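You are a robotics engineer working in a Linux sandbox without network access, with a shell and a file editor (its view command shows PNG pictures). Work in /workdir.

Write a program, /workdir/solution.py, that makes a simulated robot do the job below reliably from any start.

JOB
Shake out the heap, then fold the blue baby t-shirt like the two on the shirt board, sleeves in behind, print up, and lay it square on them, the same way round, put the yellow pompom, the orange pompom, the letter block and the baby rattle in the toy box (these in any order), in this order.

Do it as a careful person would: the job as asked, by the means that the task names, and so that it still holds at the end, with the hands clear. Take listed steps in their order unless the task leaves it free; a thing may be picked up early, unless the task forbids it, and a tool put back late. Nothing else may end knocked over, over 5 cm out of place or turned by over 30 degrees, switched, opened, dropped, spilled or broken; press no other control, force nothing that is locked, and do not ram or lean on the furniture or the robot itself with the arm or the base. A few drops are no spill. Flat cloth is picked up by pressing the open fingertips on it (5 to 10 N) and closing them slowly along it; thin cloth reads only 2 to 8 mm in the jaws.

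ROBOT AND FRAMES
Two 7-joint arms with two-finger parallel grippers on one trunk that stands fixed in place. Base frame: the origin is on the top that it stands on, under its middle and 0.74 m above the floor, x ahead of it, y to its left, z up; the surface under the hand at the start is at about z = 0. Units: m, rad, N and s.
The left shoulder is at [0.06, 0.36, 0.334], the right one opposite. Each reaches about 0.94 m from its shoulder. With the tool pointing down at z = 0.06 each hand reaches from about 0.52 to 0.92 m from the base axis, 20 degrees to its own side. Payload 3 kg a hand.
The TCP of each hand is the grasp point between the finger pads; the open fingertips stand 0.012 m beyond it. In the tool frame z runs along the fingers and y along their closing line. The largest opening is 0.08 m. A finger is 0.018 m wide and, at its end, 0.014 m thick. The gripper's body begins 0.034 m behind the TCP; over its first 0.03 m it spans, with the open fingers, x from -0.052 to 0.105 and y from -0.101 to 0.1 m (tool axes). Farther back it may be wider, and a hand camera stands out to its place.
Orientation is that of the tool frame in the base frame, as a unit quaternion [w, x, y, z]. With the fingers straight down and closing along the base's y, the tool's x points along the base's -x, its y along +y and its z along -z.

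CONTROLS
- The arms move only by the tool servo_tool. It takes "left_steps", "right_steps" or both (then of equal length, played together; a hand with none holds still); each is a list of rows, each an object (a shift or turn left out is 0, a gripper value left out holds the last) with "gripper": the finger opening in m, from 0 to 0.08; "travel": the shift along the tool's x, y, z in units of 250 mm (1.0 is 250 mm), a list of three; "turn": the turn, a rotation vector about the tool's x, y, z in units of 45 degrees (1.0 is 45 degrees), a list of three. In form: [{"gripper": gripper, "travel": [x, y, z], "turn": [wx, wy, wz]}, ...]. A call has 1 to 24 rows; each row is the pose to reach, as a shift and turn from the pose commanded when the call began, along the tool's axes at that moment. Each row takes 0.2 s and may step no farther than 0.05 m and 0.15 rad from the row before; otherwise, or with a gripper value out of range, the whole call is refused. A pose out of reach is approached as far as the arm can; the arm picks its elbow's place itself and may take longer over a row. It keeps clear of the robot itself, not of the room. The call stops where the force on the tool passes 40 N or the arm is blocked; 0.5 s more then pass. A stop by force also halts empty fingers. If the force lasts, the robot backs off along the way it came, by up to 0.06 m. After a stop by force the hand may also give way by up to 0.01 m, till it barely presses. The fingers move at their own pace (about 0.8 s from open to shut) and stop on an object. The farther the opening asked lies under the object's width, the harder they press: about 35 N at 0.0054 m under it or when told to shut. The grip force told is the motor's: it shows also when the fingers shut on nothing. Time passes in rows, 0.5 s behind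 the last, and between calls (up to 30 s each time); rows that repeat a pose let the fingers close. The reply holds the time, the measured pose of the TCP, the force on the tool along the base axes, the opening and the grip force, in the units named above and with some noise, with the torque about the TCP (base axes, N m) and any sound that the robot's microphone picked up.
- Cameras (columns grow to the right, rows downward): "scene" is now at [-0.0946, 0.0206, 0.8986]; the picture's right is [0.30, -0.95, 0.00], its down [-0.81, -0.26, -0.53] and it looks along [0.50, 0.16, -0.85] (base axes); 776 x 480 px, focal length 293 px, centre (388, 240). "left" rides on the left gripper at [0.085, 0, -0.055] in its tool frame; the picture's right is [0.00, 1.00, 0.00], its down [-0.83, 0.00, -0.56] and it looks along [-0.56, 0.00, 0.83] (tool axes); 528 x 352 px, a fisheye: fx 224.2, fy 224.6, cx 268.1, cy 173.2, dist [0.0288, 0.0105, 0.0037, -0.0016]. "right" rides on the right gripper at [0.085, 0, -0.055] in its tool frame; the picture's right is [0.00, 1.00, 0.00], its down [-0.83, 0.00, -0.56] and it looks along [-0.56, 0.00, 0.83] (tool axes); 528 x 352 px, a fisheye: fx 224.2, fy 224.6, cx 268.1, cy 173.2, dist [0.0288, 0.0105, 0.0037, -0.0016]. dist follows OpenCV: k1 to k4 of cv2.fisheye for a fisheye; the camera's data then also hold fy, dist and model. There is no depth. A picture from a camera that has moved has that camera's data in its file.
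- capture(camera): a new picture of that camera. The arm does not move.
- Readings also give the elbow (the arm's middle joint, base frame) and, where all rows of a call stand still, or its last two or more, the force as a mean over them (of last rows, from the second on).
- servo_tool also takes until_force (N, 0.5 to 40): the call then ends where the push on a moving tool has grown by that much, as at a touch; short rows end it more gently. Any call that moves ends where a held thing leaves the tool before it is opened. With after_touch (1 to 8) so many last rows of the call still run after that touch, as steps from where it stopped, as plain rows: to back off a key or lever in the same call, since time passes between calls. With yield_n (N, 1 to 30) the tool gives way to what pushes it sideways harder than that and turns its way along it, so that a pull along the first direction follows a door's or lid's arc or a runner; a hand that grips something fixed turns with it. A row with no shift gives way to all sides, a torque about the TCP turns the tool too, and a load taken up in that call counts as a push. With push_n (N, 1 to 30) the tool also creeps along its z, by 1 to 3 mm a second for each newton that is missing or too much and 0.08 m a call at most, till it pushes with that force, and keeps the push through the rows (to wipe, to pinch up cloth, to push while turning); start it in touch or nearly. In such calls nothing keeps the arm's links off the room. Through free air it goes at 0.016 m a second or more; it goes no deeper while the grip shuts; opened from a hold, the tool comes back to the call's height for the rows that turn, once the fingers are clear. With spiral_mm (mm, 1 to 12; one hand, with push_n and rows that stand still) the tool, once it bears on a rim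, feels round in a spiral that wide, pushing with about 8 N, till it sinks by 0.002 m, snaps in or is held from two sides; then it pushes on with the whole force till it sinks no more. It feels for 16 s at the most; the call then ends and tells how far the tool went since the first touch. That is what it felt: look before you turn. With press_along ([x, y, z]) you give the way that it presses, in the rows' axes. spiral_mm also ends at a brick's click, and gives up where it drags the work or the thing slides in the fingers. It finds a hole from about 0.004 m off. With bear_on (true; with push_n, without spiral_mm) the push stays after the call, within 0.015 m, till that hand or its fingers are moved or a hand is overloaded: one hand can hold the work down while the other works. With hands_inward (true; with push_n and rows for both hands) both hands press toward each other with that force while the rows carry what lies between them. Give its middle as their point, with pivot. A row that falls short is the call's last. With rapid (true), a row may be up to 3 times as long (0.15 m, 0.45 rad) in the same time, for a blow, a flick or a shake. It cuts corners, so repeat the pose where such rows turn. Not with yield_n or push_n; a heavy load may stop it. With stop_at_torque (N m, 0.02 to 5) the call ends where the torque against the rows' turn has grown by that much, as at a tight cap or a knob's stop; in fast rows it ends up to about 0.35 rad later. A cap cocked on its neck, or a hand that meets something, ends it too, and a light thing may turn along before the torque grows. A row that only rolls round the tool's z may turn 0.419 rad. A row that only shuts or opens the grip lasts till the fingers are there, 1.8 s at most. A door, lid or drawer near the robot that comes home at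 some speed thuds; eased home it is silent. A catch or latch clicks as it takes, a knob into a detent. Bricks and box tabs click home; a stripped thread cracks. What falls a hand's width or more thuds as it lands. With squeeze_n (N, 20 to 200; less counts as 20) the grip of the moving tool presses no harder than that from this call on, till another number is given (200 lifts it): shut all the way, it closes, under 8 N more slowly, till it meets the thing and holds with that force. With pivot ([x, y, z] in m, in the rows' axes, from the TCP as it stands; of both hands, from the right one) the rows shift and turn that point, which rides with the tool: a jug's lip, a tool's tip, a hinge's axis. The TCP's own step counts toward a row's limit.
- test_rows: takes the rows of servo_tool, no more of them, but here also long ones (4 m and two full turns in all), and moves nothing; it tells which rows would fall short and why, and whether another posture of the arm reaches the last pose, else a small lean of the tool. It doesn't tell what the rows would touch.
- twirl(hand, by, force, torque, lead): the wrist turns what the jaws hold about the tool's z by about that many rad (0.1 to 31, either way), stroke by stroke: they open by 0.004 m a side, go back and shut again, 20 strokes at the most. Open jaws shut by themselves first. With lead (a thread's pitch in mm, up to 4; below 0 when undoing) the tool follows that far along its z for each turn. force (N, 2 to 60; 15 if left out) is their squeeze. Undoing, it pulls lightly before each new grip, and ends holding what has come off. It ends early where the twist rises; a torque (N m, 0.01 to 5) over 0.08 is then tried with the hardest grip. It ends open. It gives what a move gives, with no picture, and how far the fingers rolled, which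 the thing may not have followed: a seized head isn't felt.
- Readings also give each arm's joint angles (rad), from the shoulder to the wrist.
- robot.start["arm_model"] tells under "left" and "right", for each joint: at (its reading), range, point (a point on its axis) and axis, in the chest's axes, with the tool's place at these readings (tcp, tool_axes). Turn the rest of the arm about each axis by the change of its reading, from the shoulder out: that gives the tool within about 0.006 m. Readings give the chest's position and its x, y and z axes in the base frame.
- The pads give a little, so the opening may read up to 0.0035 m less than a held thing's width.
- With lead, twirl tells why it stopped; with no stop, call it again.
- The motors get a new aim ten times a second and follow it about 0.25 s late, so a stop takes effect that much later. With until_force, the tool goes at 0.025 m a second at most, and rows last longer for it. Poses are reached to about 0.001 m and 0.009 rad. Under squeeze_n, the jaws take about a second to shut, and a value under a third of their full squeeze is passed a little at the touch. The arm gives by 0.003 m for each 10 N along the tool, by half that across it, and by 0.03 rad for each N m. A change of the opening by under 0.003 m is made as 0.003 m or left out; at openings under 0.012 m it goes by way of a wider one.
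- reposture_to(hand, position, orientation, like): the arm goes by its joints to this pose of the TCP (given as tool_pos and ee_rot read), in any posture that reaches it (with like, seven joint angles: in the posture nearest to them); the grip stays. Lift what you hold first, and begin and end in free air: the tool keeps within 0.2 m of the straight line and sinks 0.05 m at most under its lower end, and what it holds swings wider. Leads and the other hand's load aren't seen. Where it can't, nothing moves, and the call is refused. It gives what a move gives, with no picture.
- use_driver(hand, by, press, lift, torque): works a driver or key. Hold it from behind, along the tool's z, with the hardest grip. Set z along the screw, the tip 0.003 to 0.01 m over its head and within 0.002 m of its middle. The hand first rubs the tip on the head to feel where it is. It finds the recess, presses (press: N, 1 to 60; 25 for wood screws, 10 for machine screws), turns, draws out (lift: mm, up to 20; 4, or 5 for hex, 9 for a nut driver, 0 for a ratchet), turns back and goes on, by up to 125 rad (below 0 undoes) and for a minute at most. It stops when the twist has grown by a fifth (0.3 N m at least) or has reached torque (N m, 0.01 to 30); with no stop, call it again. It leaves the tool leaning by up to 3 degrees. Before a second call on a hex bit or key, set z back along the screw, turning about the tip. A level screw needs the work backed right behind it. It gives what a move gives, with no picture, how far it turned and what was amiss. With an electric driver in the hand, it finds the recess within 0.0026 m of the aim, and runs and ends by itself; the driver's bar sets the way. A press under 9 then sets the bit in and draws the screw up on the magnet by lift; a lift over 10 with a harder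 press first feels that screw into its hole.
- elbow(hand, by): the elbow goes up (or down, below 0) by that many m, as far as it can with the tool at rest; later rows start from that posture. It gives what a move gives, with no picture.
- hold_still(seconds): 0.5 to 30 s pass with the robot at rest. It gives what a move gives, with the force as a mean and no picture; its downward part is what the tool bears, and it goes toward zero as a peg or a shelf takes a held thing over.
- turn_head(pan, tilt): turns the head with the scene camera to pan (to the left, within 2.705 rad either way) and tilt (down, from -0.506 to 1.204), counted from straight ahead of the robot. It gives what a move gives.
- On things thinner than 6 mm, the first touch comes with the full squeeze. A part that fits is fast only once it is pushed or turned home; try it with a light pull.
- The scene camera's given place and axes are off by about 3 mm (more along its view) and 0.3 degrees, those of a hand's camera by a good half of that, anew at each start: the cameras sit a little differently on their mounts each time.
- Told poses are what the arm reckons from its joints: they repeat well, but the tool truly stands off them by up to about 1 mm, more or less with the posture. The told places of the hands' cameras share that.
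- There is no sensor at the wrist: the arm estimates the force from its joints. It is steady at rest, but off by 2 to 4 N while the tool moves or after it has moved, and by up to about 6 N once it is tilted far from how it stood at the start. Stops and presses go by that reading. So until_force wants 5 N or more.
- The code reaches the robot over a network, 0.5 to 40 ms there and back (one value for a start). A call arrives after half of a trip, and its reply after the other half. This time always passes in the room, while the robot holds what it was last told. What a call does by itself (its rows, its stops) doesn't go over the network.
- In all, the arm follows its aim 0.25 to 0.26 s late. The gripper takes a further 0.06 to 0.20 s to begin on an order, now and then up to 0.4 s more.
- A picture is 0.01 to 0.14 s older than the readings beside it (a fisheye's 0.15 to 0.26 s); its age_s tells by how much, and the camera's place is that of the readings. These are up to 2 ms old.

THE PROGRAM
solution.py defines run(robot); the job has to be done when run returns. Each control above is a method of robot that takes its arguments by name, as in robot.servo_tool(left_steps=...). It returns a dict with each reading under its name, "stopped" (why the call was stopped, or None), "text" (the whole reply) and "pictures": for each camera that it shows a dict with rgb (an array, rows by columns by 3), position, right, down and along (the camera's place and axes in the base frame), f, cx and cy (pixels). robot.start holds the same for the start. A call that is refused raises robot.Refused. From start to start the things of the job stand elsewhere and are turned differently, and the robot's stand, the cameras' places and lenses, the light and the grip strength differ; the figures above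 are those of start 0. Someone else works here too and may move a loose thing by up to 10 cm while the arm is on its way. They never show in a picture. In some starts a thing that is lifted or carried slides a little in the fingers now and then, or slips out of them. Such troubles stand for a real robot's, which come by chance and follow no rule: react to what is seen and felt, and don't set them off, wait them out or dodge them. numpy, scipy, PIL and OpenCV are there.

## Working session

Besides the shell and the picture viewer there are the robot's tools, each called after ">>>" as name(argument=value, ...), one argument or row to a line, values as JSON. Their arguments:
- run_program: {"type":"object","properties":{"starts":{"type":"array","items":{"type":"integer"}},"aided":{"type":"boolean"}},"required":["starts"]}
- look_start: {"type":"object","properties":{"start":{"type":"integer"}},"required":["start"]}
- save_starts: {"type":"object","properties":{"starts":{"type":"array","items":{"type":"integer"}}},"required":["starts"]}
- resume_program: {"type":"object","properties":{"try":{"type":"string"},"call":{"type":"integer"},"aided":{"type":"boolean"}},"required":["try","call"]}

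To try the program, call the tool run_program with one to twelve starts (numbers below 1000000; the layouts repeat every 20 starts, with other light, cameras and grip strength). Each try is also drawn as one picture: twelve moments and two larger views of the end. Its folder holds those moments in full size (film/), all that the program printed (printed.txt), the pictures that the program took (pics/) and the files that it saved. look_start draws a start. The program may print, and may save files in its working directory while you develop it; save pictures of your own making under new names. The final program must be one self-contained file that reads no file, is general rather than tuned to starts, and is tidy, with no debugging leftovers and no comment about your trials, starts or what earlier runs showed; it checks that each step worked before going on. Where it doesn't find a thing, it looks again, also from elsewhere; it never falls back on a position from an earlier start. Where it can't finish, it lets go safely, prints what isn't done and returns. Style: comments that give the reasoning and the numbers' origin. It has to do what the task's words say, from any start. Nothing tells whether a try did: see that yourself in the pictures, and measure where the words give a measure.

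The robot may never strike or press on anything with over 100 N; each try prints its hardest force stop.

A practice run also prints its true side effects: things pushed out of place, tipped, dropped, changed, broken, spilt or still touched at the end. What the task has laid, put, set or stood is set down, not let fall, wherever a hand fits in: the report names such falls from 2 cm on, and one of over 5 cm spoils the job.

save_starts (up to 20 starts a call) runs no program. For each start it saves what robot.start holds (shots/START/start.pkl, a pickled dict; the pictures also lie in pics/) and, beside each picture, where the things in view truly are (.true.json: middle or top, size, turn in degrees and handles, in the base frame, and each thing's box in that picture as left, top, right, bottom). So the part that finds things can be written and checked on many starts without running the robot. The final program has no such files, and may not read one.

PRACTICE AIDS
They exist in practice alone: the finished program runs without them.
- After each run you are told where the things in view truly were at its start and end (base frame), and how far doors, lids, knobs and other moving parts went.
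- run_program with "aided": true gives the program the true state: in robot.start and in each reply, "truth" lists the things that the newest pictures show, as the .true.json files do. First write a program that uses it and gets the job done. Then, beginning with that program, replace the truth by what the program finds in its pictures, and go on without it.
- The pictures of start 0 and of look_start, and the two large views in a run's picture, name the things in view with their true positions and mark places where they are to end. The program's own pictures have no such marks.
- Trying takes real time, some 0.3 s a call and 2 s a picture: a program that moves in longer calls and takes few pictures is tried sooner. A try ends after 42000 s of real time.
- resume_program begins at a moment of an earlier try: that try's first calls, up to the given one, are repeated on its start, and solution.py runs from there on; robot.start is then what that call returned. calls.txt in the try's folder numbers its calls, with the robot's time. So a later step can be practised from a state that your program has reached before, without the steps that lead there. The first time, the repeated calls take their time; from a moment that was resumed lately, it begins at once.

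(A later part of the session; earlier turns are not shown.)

```bash
cd /workdir; cat src/10_head.py src/20_vision.py src/30_things.py
```

```text
"""Shake out a baby t-shirt, fold it like those on the shirt board, lay it on them, and box the toys.

All seeing is done in top views: a picture is projected onto a level plane, things are cut out by
colour, and their known outlines are matched to the cut-outs. Lengths are in m, angles in rad.
"""
import contextlib
import functools
import itertools
import re

import cv2
import numpy as np
from scipy.spatial import cKDTree
from scipy.spatial.transform import Rotation

HANDS = ('left', 'right')
SHOULDER = {'left': np.array([0.06, 0.36]), 'right': np.array([0.06, -0.36])}


class Setback(Exception):
    """A step did not work; the caller looks again and tries anew."""


class GiveUp(Exception):
    """A part of the job cannot be done."""


def report(setback):
    print(f'Trying again: {setback}.')


# ---------------------------------------------------------------- plane geometry

def unit(angle):
    return np.stack([np.cos(angle), np.sin(angle)], -1)


def bearing(v):
    return np.arctan2(v[..., 1], v[..., 0])


def wrap(angle, period=2 * np.pi):
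    return (angle + period / 2) % period - period / 2


def length(v):
    return np.linalg.norm(v, axis=-1)


def turned(points, angle):
    points = np.asarray(points, float)
    c, s = np.cos(angle), np.sin(angle)
    return np.stack([c * points[..., 0] - s * points[..., 1], s * points[..., 0] + c * points[..., 1]], -1)


def rectangle(along, across):
    return np.array([(-1, -1), (1, -1), (1, 1), (-1, 1)]) * (along / 2, across / 2)


def lattice(xs, ys):
    return np.stack(np.meshgrid(xs, ys), -1).reshape(-1, 2)


def edge_points(polygon, step=0.005):
    """Evenly spaced points round a polygon, with their outward normals."""
    polygon = np.asarray(polygon, float)
    if cv2.contourArea(polygon.astype(np.float32), oriented=True) < 0:
        polygon = polygon[::-1]
    ring = np.vstack([polygon, polygon[:1]])
    run = np.r_[0, np.cumsum(length(np.diff(ring, axis=0)))]
    at = np.arange(0, run[-1], step)
    points = np.stack([np.interp(at, run, ring[:, k]) for k in (0, 1)], 1)
    way = np.roll(points, -2, 0) - np.roll(points, 2, 0)
    return points, turned(way, -np.pi / 2) / np.maximum(length(way), 1e-9)[:, None]


def beyond(polygon, points):
    """How far each point lies outside a polygon (below 0: inside)."""
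    ring = np.asarray(polygon, np.float32)
    return -np.array([cv2.pointPolygonTest(ring, (float(x), float(y)), True) for x, y in points])


class Place:
    """Where a flat thing lies: the origin of its own frame and the bearing of its first axis."""

    def __init__(self, at, heading):
        self.at, self.heading = np.array(at, float), heading

    def world(self, own):
        return self.at + turned(own, self.heading)

    def own(self, world):
        return turned(np.asarray(world) - self.at, -self.heading)


# ---------------------------------------------------------------- top views

# The grid covers the desk in front of the robot; 2 mm is about what the cameras resolve there.
CELL, CORNER = 0.002, np.array([0.80, 0.50])
GRID = CORNER - CELL * np.stack(np.meshgrid(np.arange(370), np.arange(690), indexing='ij'), -1)


def project(picture, points):
    d = points - np.asarray(picture['position'])
    x, y, z = (d @ np.asarray(picture[axis]) for axis in ('right', 'down', 'along'))
    if picture.get('model') == 'fisheye':
        r = np.maximum(np.hypot(x, y), 1e-9)
        angle = np.arctan2(r, z)
        scale = angle * np.polyval([*picture['dist'][::-1], 1], angle ** 2) / r
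    else:
        scale = 1 / np.maximum(z, 1e-6)
    return picture['cx'] + picture['f'] * x * scale, picture['cy'] + picture.get('fy', picture['f']) * y * scale


def balanced(rgb):
    """The picture without its colour cast: desk, wall and robot, which fill most of it, are grey."""
    rgb = rgb.astype(np.float32)
    sample = rgb[::4, ::4].reshape(-1, 3)
    low, high = sample.min(1), sample.max(1)
    grey = sample[(low > 40) & (high < 250) & (low > 0.62 * high) & (sample[:, 2] < 1.25 * sample[:, 0])]
    return rgb / np.median(grey / grey.mean(1, keepdims=True), axis=0) if len(grey) > 200 else rgb


def square(cells):
    return np.ones((cells, cells), np.uint8)


class TopView:
    """Pictures projected onto the level plane at height z; each cell comes from the nearest camera."""

    def __init__(self, pictures, z):
        self.rgb = np.zeros((*GRID.shape[:2], 3), np.float32)
        nearest = np.full(GRID.shape[:2], np.inf)
        for picture in pictures:
            rows, columns = picture['rgb'].shape[:2]
            u, v = project(picture, np.dstack([GRID, np.full(GRID.shape[:2], z)]))
            seen = (u > 1) & (u < columns - 1) & (v > 1) & (v < rows - 1)
            if picture.get('model') == 'fisheye':
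                # The hand's own fingers begin at 0.64 of the picture's height, the dark rim at 1.15 f.
                seen &= (v < 0.62 * rows) & (np.hypot(u - picture['cx'], v - picture['cy']) < 1.1 * picture['f'])
            away = np.where(seen, length(GRID - np.asarray(picture['position'])[:2]), np.inf)
            rgb = cv2.remap(balanced(picture['rgb']), np.float32(u - 0.5), np.float32(v - 0.5), cv2.INTER_LINEAR)
            self.rgb[away < nearest] = rgb[away < nearest]
            nearest = np.minimum(nearest, away)
        self.seen, self.z, self.eye = np.isfinite(nearest), z, np.asarray(pictures[0]['position'])
        r, g, b = np.moveaxis(cv2.GaussianBlur(self.rgb, (0, 0), 0.8) + 4, -1, 0)
        # Colour ratios that do not change with brightness; all are 0 on grey.
        self.warm, self.red, self.yellow = (r - b) / (r + b), (r - g) / (r + g), (g - b) / (g + b)

    def sees(self, points):
        cells = np.clip(np.round((CORNER - points) / CELL).astype(int), 0, np.array(self.seen.shape) - 1)
        return cv2.erode(self.seen.astype(np.uint8), square(5))[cells[..., 0], cells[..., 1]] > 0

    def blobs(self, mask, gap=0.01, least=0.0002):
        """Filled patches of a mask, largest first; gaps are bridged, specks under `least` m2 dropped."""
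        mask = cv2.morphologyEx((mask & self.seen).astype(np.uint8), cv2.MORPH_OPEN, square(3))
        mask = cv2.morphologyEx(mask, cv2.MORPH_CLOSE, square(int(gap / CELL) | 1))
        rings, _ = cv2.findContours(mask, cv2.RETR_EXTERNAL, cv2.CHAIN_APPROX_NONE)
        rings = [ring for ring in rings if cv2.contourArea(ring) * CELL ** 2 > least]
        return [Blob(self, ring) for ring in sorted(rings, key=cv2.contourArea, reverse=True)]

    def shirt(self):
        # The blue cloth reads about -0.28 warm and -0.19 red; the limits lie half way to grey.
        blobs = self.blobs((self.warm < -0.15) & (self.red < -0.09), least=0.002)
        # The print may reach up to a fold, so it counts as cloth too.
        return self.blobs(blobs[0].mask | (self.duck() & blobs[0].hull().mask))[0] if blobs else None

    def duck(self):
        """Cells in the colour of the shirts' print, which reads about 0.5 yellow and 0.07 red."""
        return self.seen & (self.yellow > 0.27) & (self.red < 0.13)

    def square_edges(self, at, inner, outer):
        """The bearing, within 45 degrees of x, of the edges of a square that show in a ring round a point."""
        along, across = np.gradient(cv2.GaussianBlur(self.rgb[..., 0], (0, 0), 0.6))
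        slope = (along + 1j * across)[(length(GRID - at) > inner) & (length(GRID - at) < outer)]
        return float(np.angle(np.sum(slope ** 4 / (np.abs(slope) ** 2 + 1))) / 4)

    def cardboard(self, share=1.0):
        """Cells in the colour of the box and the shirt board, about 0.27 warm and 0.11 red, or a share of it."""
        return (self.warm > 0.16 * share) & (self.red > 0.05 * share) & (self.yellow > 0.08 * share) & (self.warm < 0.45)


class Blob:
    """A patch in a top view: its cells and the part of its rim that is a true edge, not the view's."""

    def __init__(self, view, ring):
        self.view, self.ring = view, ring
        self.mask = cv2.drawContours(np.zeros(GRID.shape[:2], np.uint8), [ring], -1, 1, -1) > 0
        self.points = GRID[self.mask]
        self.centre, self.area = self.points.mean(0), len(self.points) * CELL ** 2
        self.polygon = CORNER - CELL * ring[:, 0, ::-1]
        rim, normals = edge_points(self.polygon)
        row, column = np.round((CORNER - rim) / CELL).astype(int).T
        true_edge = cv2.erode(view.seen.astype(np.uint8), square(7), borderValue=0)[row, column] > 0
        self.whole = bool(true_edge.all())
        # The ring runs through the outermost cells' middles, half a cell inside the edge.
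        self.rim, self.normals = (rim + normals * CELL / 2)[true_edge], normals[true_edge]

    def hull(self, *others):
        return Blob(self.view, cv2.convexHull(np.vstack([blob.ring for blob in (self, *others)])))

    def block(self):
        """The least rectangle round it, as place, sides and a height that cloth stays under."""
        middle, sides, degrees = cv2.minAreaRect(self.polygon.astype(np.float32))
        return Place(middle, np.radians(degrees)), np.array(sides), 0.05

    def cuboid(self, sides, bottom, top):
        """The place of the cuboid whose silhouette is most like this patch, and the mean miss of the rim."""
        eye, fits = self.view.eye, []
        spread = (eye[2] - self.view.z) / (eye[2] - np.array([bottom, top]))
        for heading in np.radians(np.arange(-90, 90, 2)):
            place = Place(self.centre, heading)
            for _ in range(2):
                corners = eye[:2] + (place.world(rectangle(*sides)) - eye[:2]) * spread[:, None, None]
                silhouette = cv2.convexHull(corners.reshape(-1, 2).astype(np.float32))[:, 0]
                moments = cv2.moments(silhouette)
                shift = self.centre - np.array([moments['m10'], moments['m01']]) / moments['m00']
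                place.at += shift
            fits.append((np.abs(beyond(silhouette + shift, self.rim)).mean(), place))
        miss, place = min(fits, key=lambda fit: fit[0])
        return place, miss


class Outline:
    """The known outline of a flat thing, to be matched to a rim that may show only a part of it."""

    NEAR = 0.006    # a rim point this near counts as on the outline: two pixels of the scene camera

    def __init__(self, polygon, part=slice(None)):
        self.polygon = np.asarray(polygon, float)
        self.points, self.normals = (values[part] for values in edge_points(polygon))
        self.tree = cKDTree(self.oriented(self.points, self.normals))

    @staticmethod
    def oriented(points, normals):
        """Points for a neighbour search in which an edge facing another way counts as farther."""
        return np.hstack([points, 0.008 * normals])

    def settle(self, place, blob, within=0.02):
        """Slide the outline from `place` onto the blob's rim, heeding ever nearer points only."""
        for reach in np.maximum(within * 0.75 ** np.arange(8), 0.007):
            rim = place.own(blob.rim)
            away, k = self.tree.query(self.oriented(rim, turned(blob.normals, -place.heading)))
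            near = away < reach
            if near.sum() < 10:
                break
            rim, normal = rim[near], self.normals[k[near]]
            rates = np.column_stack([normal, rim[:, 0] * normal[:, 1] - rim[:, 1] * normal[:, 0]])
            misses = ((rim - self.points[k[near]]) * normal).sum(1)
            # The small damping holds still what a lone straight edge leaves free.
            step = np.linalg.solve(rates.T @ rates + np.diag([0.5, 0.5, 0.002]), rates.T @ misses)
            place = Place(place.world(step[:2]), place.heading + step[2])
        return place

    def shown(self, place, blob):
        """For each point of the outline, whether the blob's rim runs there."""
        rim = cKDTree(self.oriented(place.own(blob.rim), turned(blob.normals, -place.heading)))
        return rim.query(self.oriented(self.points, self.normals))[0] < 1.3 * self.NEAR

    def score(self, place, blob):
        """Rim on the outline speaks for a place, rim well outside it against."""
        return self.shown(place, blob).sum() - 0.7 * (beyond(self.polygon, place.own(blob.rim)) > 2 * self.NEAR).sum()

    def find(self, blob):
        """Likely places, best first: rim points vote for the shifts that put a like-facing edge on them."""
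        bin_size, peaks = 0.008, []
        for heading in np.radians(np.arange(0, 360, 4)):
            i, j = np.nonzero(blob.normals @ turned(self.normals, heading).T > 0.95)
            bins = np.round((blob.rim[i] - turned(self.points[j], heading) - blob.centre) / bin_size).astype(int) + 100
            votes = np.bincount(bins[:, 0] * 200 + bins[:, 1], minlength=40000).reshape(200, 200)
            votes = cv2.GaussianBlur(votes.astype(np.float32), (3, 3), 0.7)
            best = np.array(np.unravel_index(votes.argmax(), votes.shape))
            peaks.append((votes.max(), Place(blob.centre + (best - 100) * bin_size, heading)))
        tops = [p for k, p in enumerate(peaks) if p[0] >= max(peaks[k - 1][0], peaks[(k + 1) % len(peaks)][0])]
        places = [self.settle(place, blob) for _, place in sorted(tops, key=lambda p: -p[0])[:10]]
        return sorted(places, key=lambda place: -self.score(place, blob))


# ---------------------------------------------------------------- the things on the desk

# The shirt board's first axis points to the collars.
BOARD_SIZE, BOARD_TOP = np.array([0.24, 0.21]), 0.006
BOARD = Outline(rectangle(*BOARD_SIZE))
PILE_SIZE, PILE_TOP = np.array([0.178, 0.163]), 0.046
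BOX_SIZE, BOX_RIM, BOX_FLOOR = np.array([0.15, 0.18]), 0.056, 0.010
TOY_BOARD_TOP, TUB_RIM = 0.006, 0.07


def find_pile(pictures):
    """The place of the folded shirts, heading toward their collars, or None."""
    view, top = TopView(pictures, 0.005), TopView(pictures, PILE_TOP)
    # The grey shirts hardly differ from the desk, but they lie square and in the middle of their board.
    for duck in top.blobs(top.duck(), least=0.0008):
        # They may hide stretches of the board's margin and shade the rest, so all its pieces round the print are taken.
        pieces = view.blobs(view.cardboard(0.6) & (length(GRID - duck.centre) < 0.21), least=0.0001)
        board = pieces[0].hull(*pieces) if pieces and duck.centre[1] < 0 else None
        if board and 0.55 < board.area / BOARD_SIZE.prod() < 1.3:
            place = BOARD.find(board)[0]
            if BOARD.shown(place, board).mean() > 0.5 and length(duck.centre - place.at) < 0.07:
                # The print lies toward the fold, away from the collar.
                return Place(place.at, wrap(place.heading + np.pi * (place.own(duck.centre)[0] > 0)))
    return None


def find_box(pictures):
    """The place of the toy box, heading away from the robot across its long sides, or None."""
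    view = TopView(pictures, BOX_RIM)
    for blob in view.blobs(view.cardboard(), gap=0.006, least=0.02):
        body = cv2.morphologyEx(blob.mask.astype(np.uint8), cv2.MORPH_OPEN, square(11)) > 0
        for box in view.blobs(body, least=0.02)[:1]:
            if box.whole and view.cardboard()[box.mask].mean() > 0.55:
                place, miss = box.hull().cuboid(BOX_SIZE, TOY_BOARD_TOP, BOX_RIM)
                if miss < 0.005:
                    return place
    return None


class Toy:
    """A kind of toy: the width that the jaws meet, half its height and its outline from above."""

    def __init__(self, name, width, half_height, sides):
        self.name, self.width, self.half_height, self.sides = name, width, half_height, np.array(sides)


RATTLE = Toy('baby rattle', 0.013, 0.015, (0.094, 0.030))
BLOCK = Toy('letter block', 0.036, 0.018, (0.036, 0.036))
YELLOW = Toy('yellow pompom', 0.043, 0.022, (0.045, 0.045))
ORANGE = Toy('orange pompom', 0.043, 0.022, (0.045, 0.045))


def find_toys(pictures, box):
    """The places of the toys that show, on their board, near it or in the box."""
    view = TopView(pictures, 0.025)
    own = box.own(GRID)
    about = (np.abs(own - (-0.09, 0)) < (0.32, 0.24)).all(-1)
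    found = {}
    pompom = (view.yellow > 0.35) & about
    for toy, mask in ((YELLOW, pompom & (view.red > 0.11) & (view.red < 0.25)), (ORANGE, pompom & (view.red >= 0.25))):
        for blob in view.blobs(mask, least=0.0007)[:1]:
            if blob.whole and blob.area < 0.003:
                found[toy] = Place(blob.centre, 0)
    ends = view.blobs((view.red > 0.24) & (view.yellow < 0.22) & about, gap=0.006, least=0.00025)[:2]
    if len(ends) == 2 and all(end.whole for end in ends) and 0.055 < length(ends[0].centre - ends[1].centre) < 0.09:
        found[RATTLE] = Place((ends[0].centre + ends[1].centre) / 2, bearing(ends[0].centre - ends[1].centre))
    # The green letters and frames make the block yellower for its red than cardboard and the rattle's handle.
    wood = (view.yellow > 0.07) & (view.yellow < 0.33) & (view.warm > 0) & about
    for toy, place in found.items():
        wood &= (np.abs(place.own(GRID)) > toy.sides / 2 + 0.002).any(-1)
    lettered = cv2.morphologyEx((wood & (view.yellow - view.red > 0.085)).astype(np.uint8), cv2.MORPH_OPEN, square(2))
    for blob in view.blobs(wood & (cv2.dilate(lettered, square(3)) > 0), least=0.0009):
        # Grain on the box's walls passes the same test in specks only.
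        if blob.whole and blob.area < 0.005 and lettered[blob.mask].mean() > 0.5:
            top = TOY_BOARD_TOP + 2 * BLOCK.half_height
            place, miss = blob.hull().cuboid(BLOCK.sides, TOY_BOARD_TOP, top)
            if miss < 0.005:
                # The frame on its top face tells the heading better than the silhouette does.
                found[BLOCK] = Place(place.at, TopView(pictures, top).square_edges(place.at, 0.012, 0.023))
                break
    return found


def find_tub_side(pictures, box):
    """The y of the right side of the sewing tub, which stands behind the box and is grey like the desk.

    Its rim shows as a thin bright line along x. If it doesn't, the side is put at the end of the search.
    """
    view = TopView(pictures, TUB_RIM)
    rows, ys = np.abs(GRID[:, 0, 0] - box.at[0] - 0.19) < 0.04, GRID[0, :, 1]
    brightness = np.log(view.rgb[rows].mean((0, 2)) + 1)
    ridge = brightness - (np.roll(brightness, 3) + np.roll(brightness, -3)) / 2
    ridge[np.abs(ys - box.at[1] + 0.115) > 0.075] = 0
    return ys[ridge.argmax()] - 0.004 if ridge.max() > 0.03 else box.at[1] - 0.19
```

```bash
cd /workdir; cat src/40_rig.py src/50_desk.py
```

```text
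# ---------------------------------------------------------------- moving

STRAIGHT_DOWN = np.diag([-1.0, 1.0, -1.0])
FINGERTIP = 0.012       # the fingertips stand this far beyond the TCP
WRIST = 0.22            # and the wrist this far behind it
WRIST_RANGE = 2.3       # the last joint turns 2.9 either way, but near its ends the elbow swings out


class Pose:
    """A hand pointing down: TCP, the bearing toward which its camera looks, and the lean of its top.

    The jaws close across that bearing. `grip` None keeps the opening.
    """

    def __init__(self, at, z, facing, grip=None, lean=(0, 0)):
        self.at, self.z, self.facing = np.array(at, float), float(z), float(facing)
        self.grip, self.lean = grip, np.array(lean, float)

    def but(self, **changes):
        return Pose(**{**vars(self), **changes})

    def raised(self, z):
        """The pose backed off along the fingers to height z."""
        return self.but(at=self.at + self.lean * (z - self.z), z=z)

    def axes(self):
        tip = Rotation.from_rotvec([-self.lean[1], self.lean[0], 0]) * Rotation.from_rotvec([0, 0, self.facing])
        return tip.as_matrix() @ STRAIGHT_DOWN


# At rest the hands are out of the scene camera's view of the middle of the desk, with the elbows up.
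PARKED = {'left': Pose((0.38, 0.36), 0.3, -0.8, 0.04), 'right': Pose((0.42, -0.52), 0.3, 0.4, 0.04)}
RESTING = {'left': [0, -0.7, 0, 2.8, 0, 1.0, -0.8], 'right': [-0.4, -0.45, 0, 2.6, 0, 1.0, -0.8]}
RESTING_ELBOW = {'left': np.array([-0.08, 0.36, 0.63]), 'right': np.array([0, -0.335, 0.655])}


def wrist_middle(hand, at):
    """The facing at which the last joint stands in the middle of its useful range."""
    return bearing(at - SHOULDER[hand]) + (-0.4 if hand == 'left' else 0.4)


def wrist_turn(hand, pose):
    return wrap(pose.facing - wrist_middle(hand, pose.at))


def facing_for(hand, at, closing, like=None):
    """Of the two facings that close the jaws along a bearing, the one nearer to `like` or to mid-range."""
    middle = wrist_middle(hand, at)
    like = middle if like is None else like
    options = [f for f in (closing - np.pi / 2, closing + np.pi / 2) if abs(wrap(f - middle)) < WRIST_RANGE]
    return min(options, key=lambda f: abs(wrap(f - like)))


def lack(gap, wanted):
    """The cost of a gap that is too small; costs are squared lengths."""
    return np.maximum(wanted - gap, 0) ** 2


def strain(hand, wrist, z):
    """The cost of having a wrist over a point and its TCP at height z.

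    Upper arm and forearm span 0.69, the wrist stands 0.1 beyond them, and at z = 0.127 it is level with
    the shoulder. The gaps that it wants from both shoulders and the trunk, and their weights, are fitted
    to test_rows: at a cost of 0.03 ** 2 half of all poses fail.
    """
    reach, farthest = length(wrist - SHOULDER[hand]), 0.1 + np.sqrt(0.69 ** 2 - (z - 0.127) ** 2)
    return (6 * lack(farthest, reach) + 0.17 * lack(reach, 0.31) + 3 * lack(reach, 0.27)
            + 0.17 * lack(length(wrist + SHOULDER[hand] * (-1, 1)), 0.26) + 0.08 * lack(length(wrist), 0.23))


def jostling(left, right):
    """The cost, fitted likewise, of each wrist's nearness to the other wrist and to the other arm."""
    cost = 0.05 * lack(length(left - right), 0.26)
    for shoulder, wrist, other in ((SHOULDER['left'], left, right), (SHOULDER['right'], right, left)):
        arm, other = wrist - shoulder, other - shoulder
        nearest = arm * np.clip((arm * other).sum(-1) / length(arm) ** 2, 0, 1)[..., None]
        cost = cost + 0.03 * lack(length(other - nearest), 0.16)
    return cost


def between(hand, a, b, t):
    """A point on the way from a to b; it goes round the hand's shoulder instead of passing close to it."""
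    a, b = a - SHOULDER[hand], b - SHOULDER[hand]
    point = a + t * (b - a)
    return SHOULDER[hand] + point * max(1, min(length(a), length(b), 0.36) / length(point))


def overhead(hand, at, z):
    """The pose in which a hand's camera looks nearly straight down on a point, from 0.08 over z."""
    out = unit(bearing(at - SHOULDER[hand]))
    return Pose(at + 0.05 * out, z, bearing(out), 0.04, 0.35 * out)


def each(poses, change):
    return {hand: change(pose) for hand, pose in poses.items()}


def thinned(poses, count):
    """At most so many of the poses, evenly picked and with the last one."""
    return [poses[round(k)] for k in np.linspace(len(poses) - 1, 0, min(count, len(poses)))[::-1]]


class Rig:
    """The robot, commanded by lists of poses for one hand or both."""

    def __init__(self, robot):
        self.robot, self.state = robot, robot.start

    def call(self, tool, **arguments):
        try:
            reply = getattr(self.robot, tool)(**arguments)
        except self.robot.Refused as refusal:
            raise Setback(f'{tool} was refused: {refusal}') from refusal
        if 'left_tool_pos' in reply:
            self.state = reply
        return reply

    def picture(self, camera):
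        return self.call('capture', camera=camera)['pictures'][camera]

    def opening(self, hand):
        return self.state[hand + '_gripper_width']

    def measured(self, hand):
        w, x, y, z = self.state[hand + '_ee_rot']
        return np.array(self.state[hand + '_tool_pos'], float), Rotation.from_quat([x, y, z, w]).as_matrix()

    def pose(self, hand):
        tcp, axes = self.measured(hand)
        top = -axes[:2, 2]
        lean = top * np.arcsin(min(length(top), 1)) / max(length(top), 1e-9)
        level = Rotation.from_rotvec([lean[1], -lean[0], 0]).as_matrix() @ axes
        return Pose(tcp[:2], tcp[2], bearing(-level[:2, 0]), lean=lean)

    def miss(self, hand, pose):
        """How far a hand is from a pose; a turn counts by how far it moves the ends of the gripper's body."""
        tcp, axes = self.measured(hand)
        return max(length(tcp - np.r_[pose.at, pose.z]), 0.1 * Rotation.from_matrix(axes.T @ pose.axes()).magnitude())

    def paths(self, goals, step, turn):
        """Poses from where the hands are through their goals, in step with each other.

        A wrist turns through the middle of its range, never across the gap between its ends.
        """
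        goals = {hand: [poses] if isinstance(poses, Pose) else poses for hand, poses in goals.items()}
        last, paths = {hand: self.pose(hand) for hand in goals}, {hand: [] for hand in goals}
        for stage in zip(*goals.values()):
            legs, count = [], 1
            for hand, b in zip(goals, stage):
                a = last[hand]
                swing = wrap(wrist_middle(hand, b.at) - wrist_middle(hand, a.at)) + wrist_turn(hand, b) - wrist_turn(hand, a)
                pace = 8 * length(np.diff([between(hand, a.at, b.at, t / 8) for t in range(9)], axis=0)).max()
                count = max(count, np.hypot(pace, b.z - a.z) / step,
                            np.hypot(swing, length(b.lean - a.lean)) / turn)
                legs.append((hand, a, b, swing))
                last[hand] = b
            for hand, a, b, swing in legs:
                paths[hand] += [Pose(between(hand, a.at, b.at, t), a.z + t * (b.z - a.z), a.facing + t * swing, b.grip,
                                     a.lean + t * (b.lean - a.lean))
                                for t in np.linspace(0, 1, int(np.ceil(count)) + 1)[1:]]
        return paths

    def rows(self, hand, poses):
        """Poses as the servo's rows: along the tool's axes, in units of 0.25 m and 45 degrees."""
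        tcp, axes = self.measured(hand)
        return [{'travel': (axes.T @ (np.r_[pose.at, pose.z] - tcp) / 0.25).tolist(),
                 'turn': (Rotation.from_matrix(axes.T @ pose.axes()).as_rotvec() / (np.pi / 4)).tolist(),
                 **({} if pose.grip is None else {'gripper': float(pose.grip)})} for pose in poses]

    def reaches(self, goals):
        """Whether the arms can come to rest in these poses, one after the other.

        Near each other they need more than one row to make way, so each pose is asked twice and the second
        answer counts. Four rows lead up to the first pose, so that the wrists turn the right way round.
        """
        lead, rows = self.paths(each(goals, lambda poses: poses[0]), step=0.05, turn=0.2), {}
        for hand, poses in goals.items():
            poses = poses[:2] + thinned(poses[2:], 8)
            rows[hand + '_steps'] = self.rows(hand, thinned(lead[hand], 4) + [pose for pose in poses for _ in range(2)])
        last = len(rows[hand + '_steps'])
        short = ','.join(re.findall(r'fall short: row ([\d, ]+)', self.call('test_rows', **rows)['text']))
        return not set(map(int, re.findall(r'\d+', short))) & set(range(last, last - 2 * len(poses), -2))

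    def play(self, paths, **options):
        """Send rows, 24 to a call; gives the reason if the robot stopped."""
        for first in range(0, len(next(iter(paths.values()))), 24):
            rows = {hand + '_steps': self.rows(hand, path[first:first + 24]) for hand, path in paths.items()}
            stopped = self.call('servo_tool', **rows, **options)['stopped']
            if stopped:
                return stopped
        return None

    def move(self, goals, step=0.04, rest=0):
        """Go through the goals. The steps stay a little under the servo's limits of 0.05 m and 0.15 rad.

        An arm that has to make way for the other falls behind and ends the call; the rest then goes slower.
        """
        paths, delays = self.paths(goals, step, 0.125), 0
        while count := len(next(iter(paths.values()))):
            part = each(paths, lambda path: (path + path[-1:] * rest)[:24])
            stopped = self.play(part)
            misses = np.max([[self.miss(hand, pose) for pose in path] for hand, path in part.items()], 0)
            if not stopped and misses[-1] < (0.006 if delays < 2 else 0.02):
                paths = each(paths, lambda path: path[24:])
            elif delays == 4 or re.search('force|outside', stopped or ''):
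                raise Setback(f'the hands did not get where they were sent: {stopped}')
            else:
                delays += 1
                paths = self.paths(each(paths, lambda path: path[min(misses.argmin() + 1, count - 1):]), 0.018, 0.07)

    def aim_for(self, goals, **options):
        """Go as far toward the goals as the arms can, where it doesn't matter exactly how far that is."""
        with contextlib.suppress(Setback):
            self.move(goals, **options)

    def park(self, hands=HANDS):
        """Bring empty hands to their rest, by the joints where an arm has wound itself up."""
        goals = {hand: [self.pose(hand).raised(max(self.pose(hand).z, 0.12)), PARKED[hand]] for hand in hands}
        if self.reaches(goals):
            self.play(self.paths(goals, 0.04, 0.14))
        for hand in [*hands, *hands]:
            rest = PARKED[hand]
            if length(self.pose(hand).at - rest.at) > 0.02 or length(self.state[hand + '_elbow'] - RESTING_ELBOW[hand]) > 0.13:
                x, y, z, w = Rotation.from_matrix(rest.axes()).as_quat()
                if self.pose(hand).z < 0.2:
                    self.aim_for({hand: self.pose(hand).raised(0.2).but(grip=rest.grip)})
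                with contextlib.suppress(Setback):
                    self.call('reposture_to', hand=hand, position=[*rest.at, rest.z], orientation=[w, x, y, z], like=RESTING[hand])

    def feel_down(self, goals):
        """Lower the hands to their goals or to the first touch; 6 N is just over the reading's error."""
        return bool(self.play(self.paths(goals, 0.01, 0.1), until_force=6))

    def grip(self, openings, **options):
        self.call('servo_tool', **{hand + '_steps': [{'gripper': float(v)}] for hand, v in openings.items()}, **options)


# ---------------------------------------------------------------- the room to work in

# The outposts of a hand in tool axes: the undersides of the gripper's body, of its camera and of the
# block on its other side, and the wrist.
OUTPOSTS = np.array([(x, y, -0.034) for x in (-0.022, 0.022) for y in np.linspace(-0.1, 0.1, 7)]
                    + [(x, y, -0.040) for x in (0.07, 0.105) for y in (-0.03, 0.03)] + [(-0.052, 0, -0.044)]
                    + [(*(0.07 * unit(k * np.pi / 3)), -0.28) for k in range(6)])


def gap_to(place, sides, points):
    """How far points lie outside a rectangle (below 0: inside)."""
    over = np.abs(place.own(points)) - np.asarray(sides) / 2
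    return length(np.maximum(over, 0)) + np.minimum(over.max(-1), 0)


def room_among(blocks, points, z):
    """The gap from points at height z to the nearest block, given as place, sides and top.

    Heights are known better than places, so a gap over a block counts threefold.
    """
    return functools.reduce(np.minimum, (np.maximum(gap_to(place, sides, points), 3 * (z - top)) for place, sides, top in blocks))


def room_table(blocks):
    """room_among as a function that looks its answers up, since planning asks at millions of points."""
    table = room_among(blocks, GRID[::2, ::2], np.arange(0, 0.09, CELL)[:, None, None])

    def room(points, z):
        cells = np.broadcast_arrays(np.divide(z, CELL), *np.moveaxis((CORNER - points) / (2 * CELL), -1, 0))
        return table[tuple(np.clip(np.round(c).astype(int), 0, n - 1) for c, n in zip(cells, table.shape))]
    return room


def hand_room(room, pose, shifts=np.zeros(2)):
    """The least gap round a hand, or one such gap for each of many shifts of its pose."""
    points = np.r_[pose.at, pose.z] + OUTPOSTS @ pose.axes().T
    return room(points[:, :2] + shifts[..., None, :], points[:, 2]).min(-1)


class Desk:
    """What stands round the free middle of the desk, as blocks with a height."""

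    def __init__(self, box, pile, tub_side):
        self.box = box
        # The box stands at the far end of the toy board, and the tub, 0.2 deep, between it and the wall.
        self.toy_board = Place(box.world((-0.09, 0)), box.heading)
        self.wall, self.right_end = box.at[0] + 0.305, box.at[1] - 0.89
        self.fixed = [(Place((self.wall - 0.105, tub_side + 0.135), 0), (0.21, 0.27), TUB_RIM),
                      (Place((self.wall + 0.5, 0), 0), (1, 3), 2),
                      (Place((0, 0), 0), (0.18, 0.2), 2)]
        feet = [(Place(foot, 0), (0.16, 0.18), 0.3) for foot in SHOULDER.values()]
        # The toys lie well inside their board's edge; the pompoms, at its near end, stand higher than the block.
        toys = [(self.toy_board, (0.35, 0.18), TOY_BOARD_TOP + 2 * BLOCK.half_height),
                (Place(box.world((-0.225, 0)), box.heading), (0.08, 0.18), TOY_BOARD_TOP + 2 * YELLOW.half_height)]
        self.blocks = [*self.fixed, *feet, *toys, (box, BOX_SIZE, BOX_RIM), (self.toy_board, (0.35, 0.2), TOY_BOARD_TOP)]
        # The lane is a strip along x for laying the bunched shirt, which is up to 0.3 wide, beside the toys.
        self.lane = box.at[1] - 0.28
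        self.place_pile(pile)

    def place_pile(self, pile):
        self.pile = pile
        self.room = room_table([*self.blocks, (pile, BOARD_SIZE, BOARD_TOP), (pile, PILE_SIZE, PILE_TOP)])

    def ground(self, point):
        """The height of what bears the shirt at a point."""
        return PILE_TOP if gap_to(self.pile, PILE_SIZE, point) < 0 else 0.0


def survey(rig):
    """Park the arms and find the box and the pile, from the head first and then from the hands."""
    rig.call('turn_head', pan=-0.15, tilt=1.05)
    rig.park()
    scene = rig.picture('scene')
    box, pile = find_box([scene]), find_pile([scene])
    for x in (0.42, 0.34, 0.5):
        if box is None:
            rig.move({'left': Pose((x, 0.32), 0.38, -np.pi / 2)}, rest=1)
            box = find_box([rig.picture('left')])
        if pile is None:
            rig.move({'right': overhead('right', np.array([x, -0.48]), 0.45)}, rest=1)
            pile = find_pile([rig.picture('right')])
    if box is None or pile is None:
        raise GiveUp('the toy box was not found' if box is None else 'the pile of folded shirts was not found')
    # The head's places are up to 0.015 off; a hand's camera, which looks straight down, does better.
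    rig.aim_for({'left': Pose(box.at + (0.03, -0.1), 0.36, -np.pi / 2, lean=(0, -0.2))}, rest=1)
    close = rig.picture('left')
    box = find_box([close]) or box
    rig.park(['left'])
    return Desk(box, pile, find_tub_side([close], box))
```

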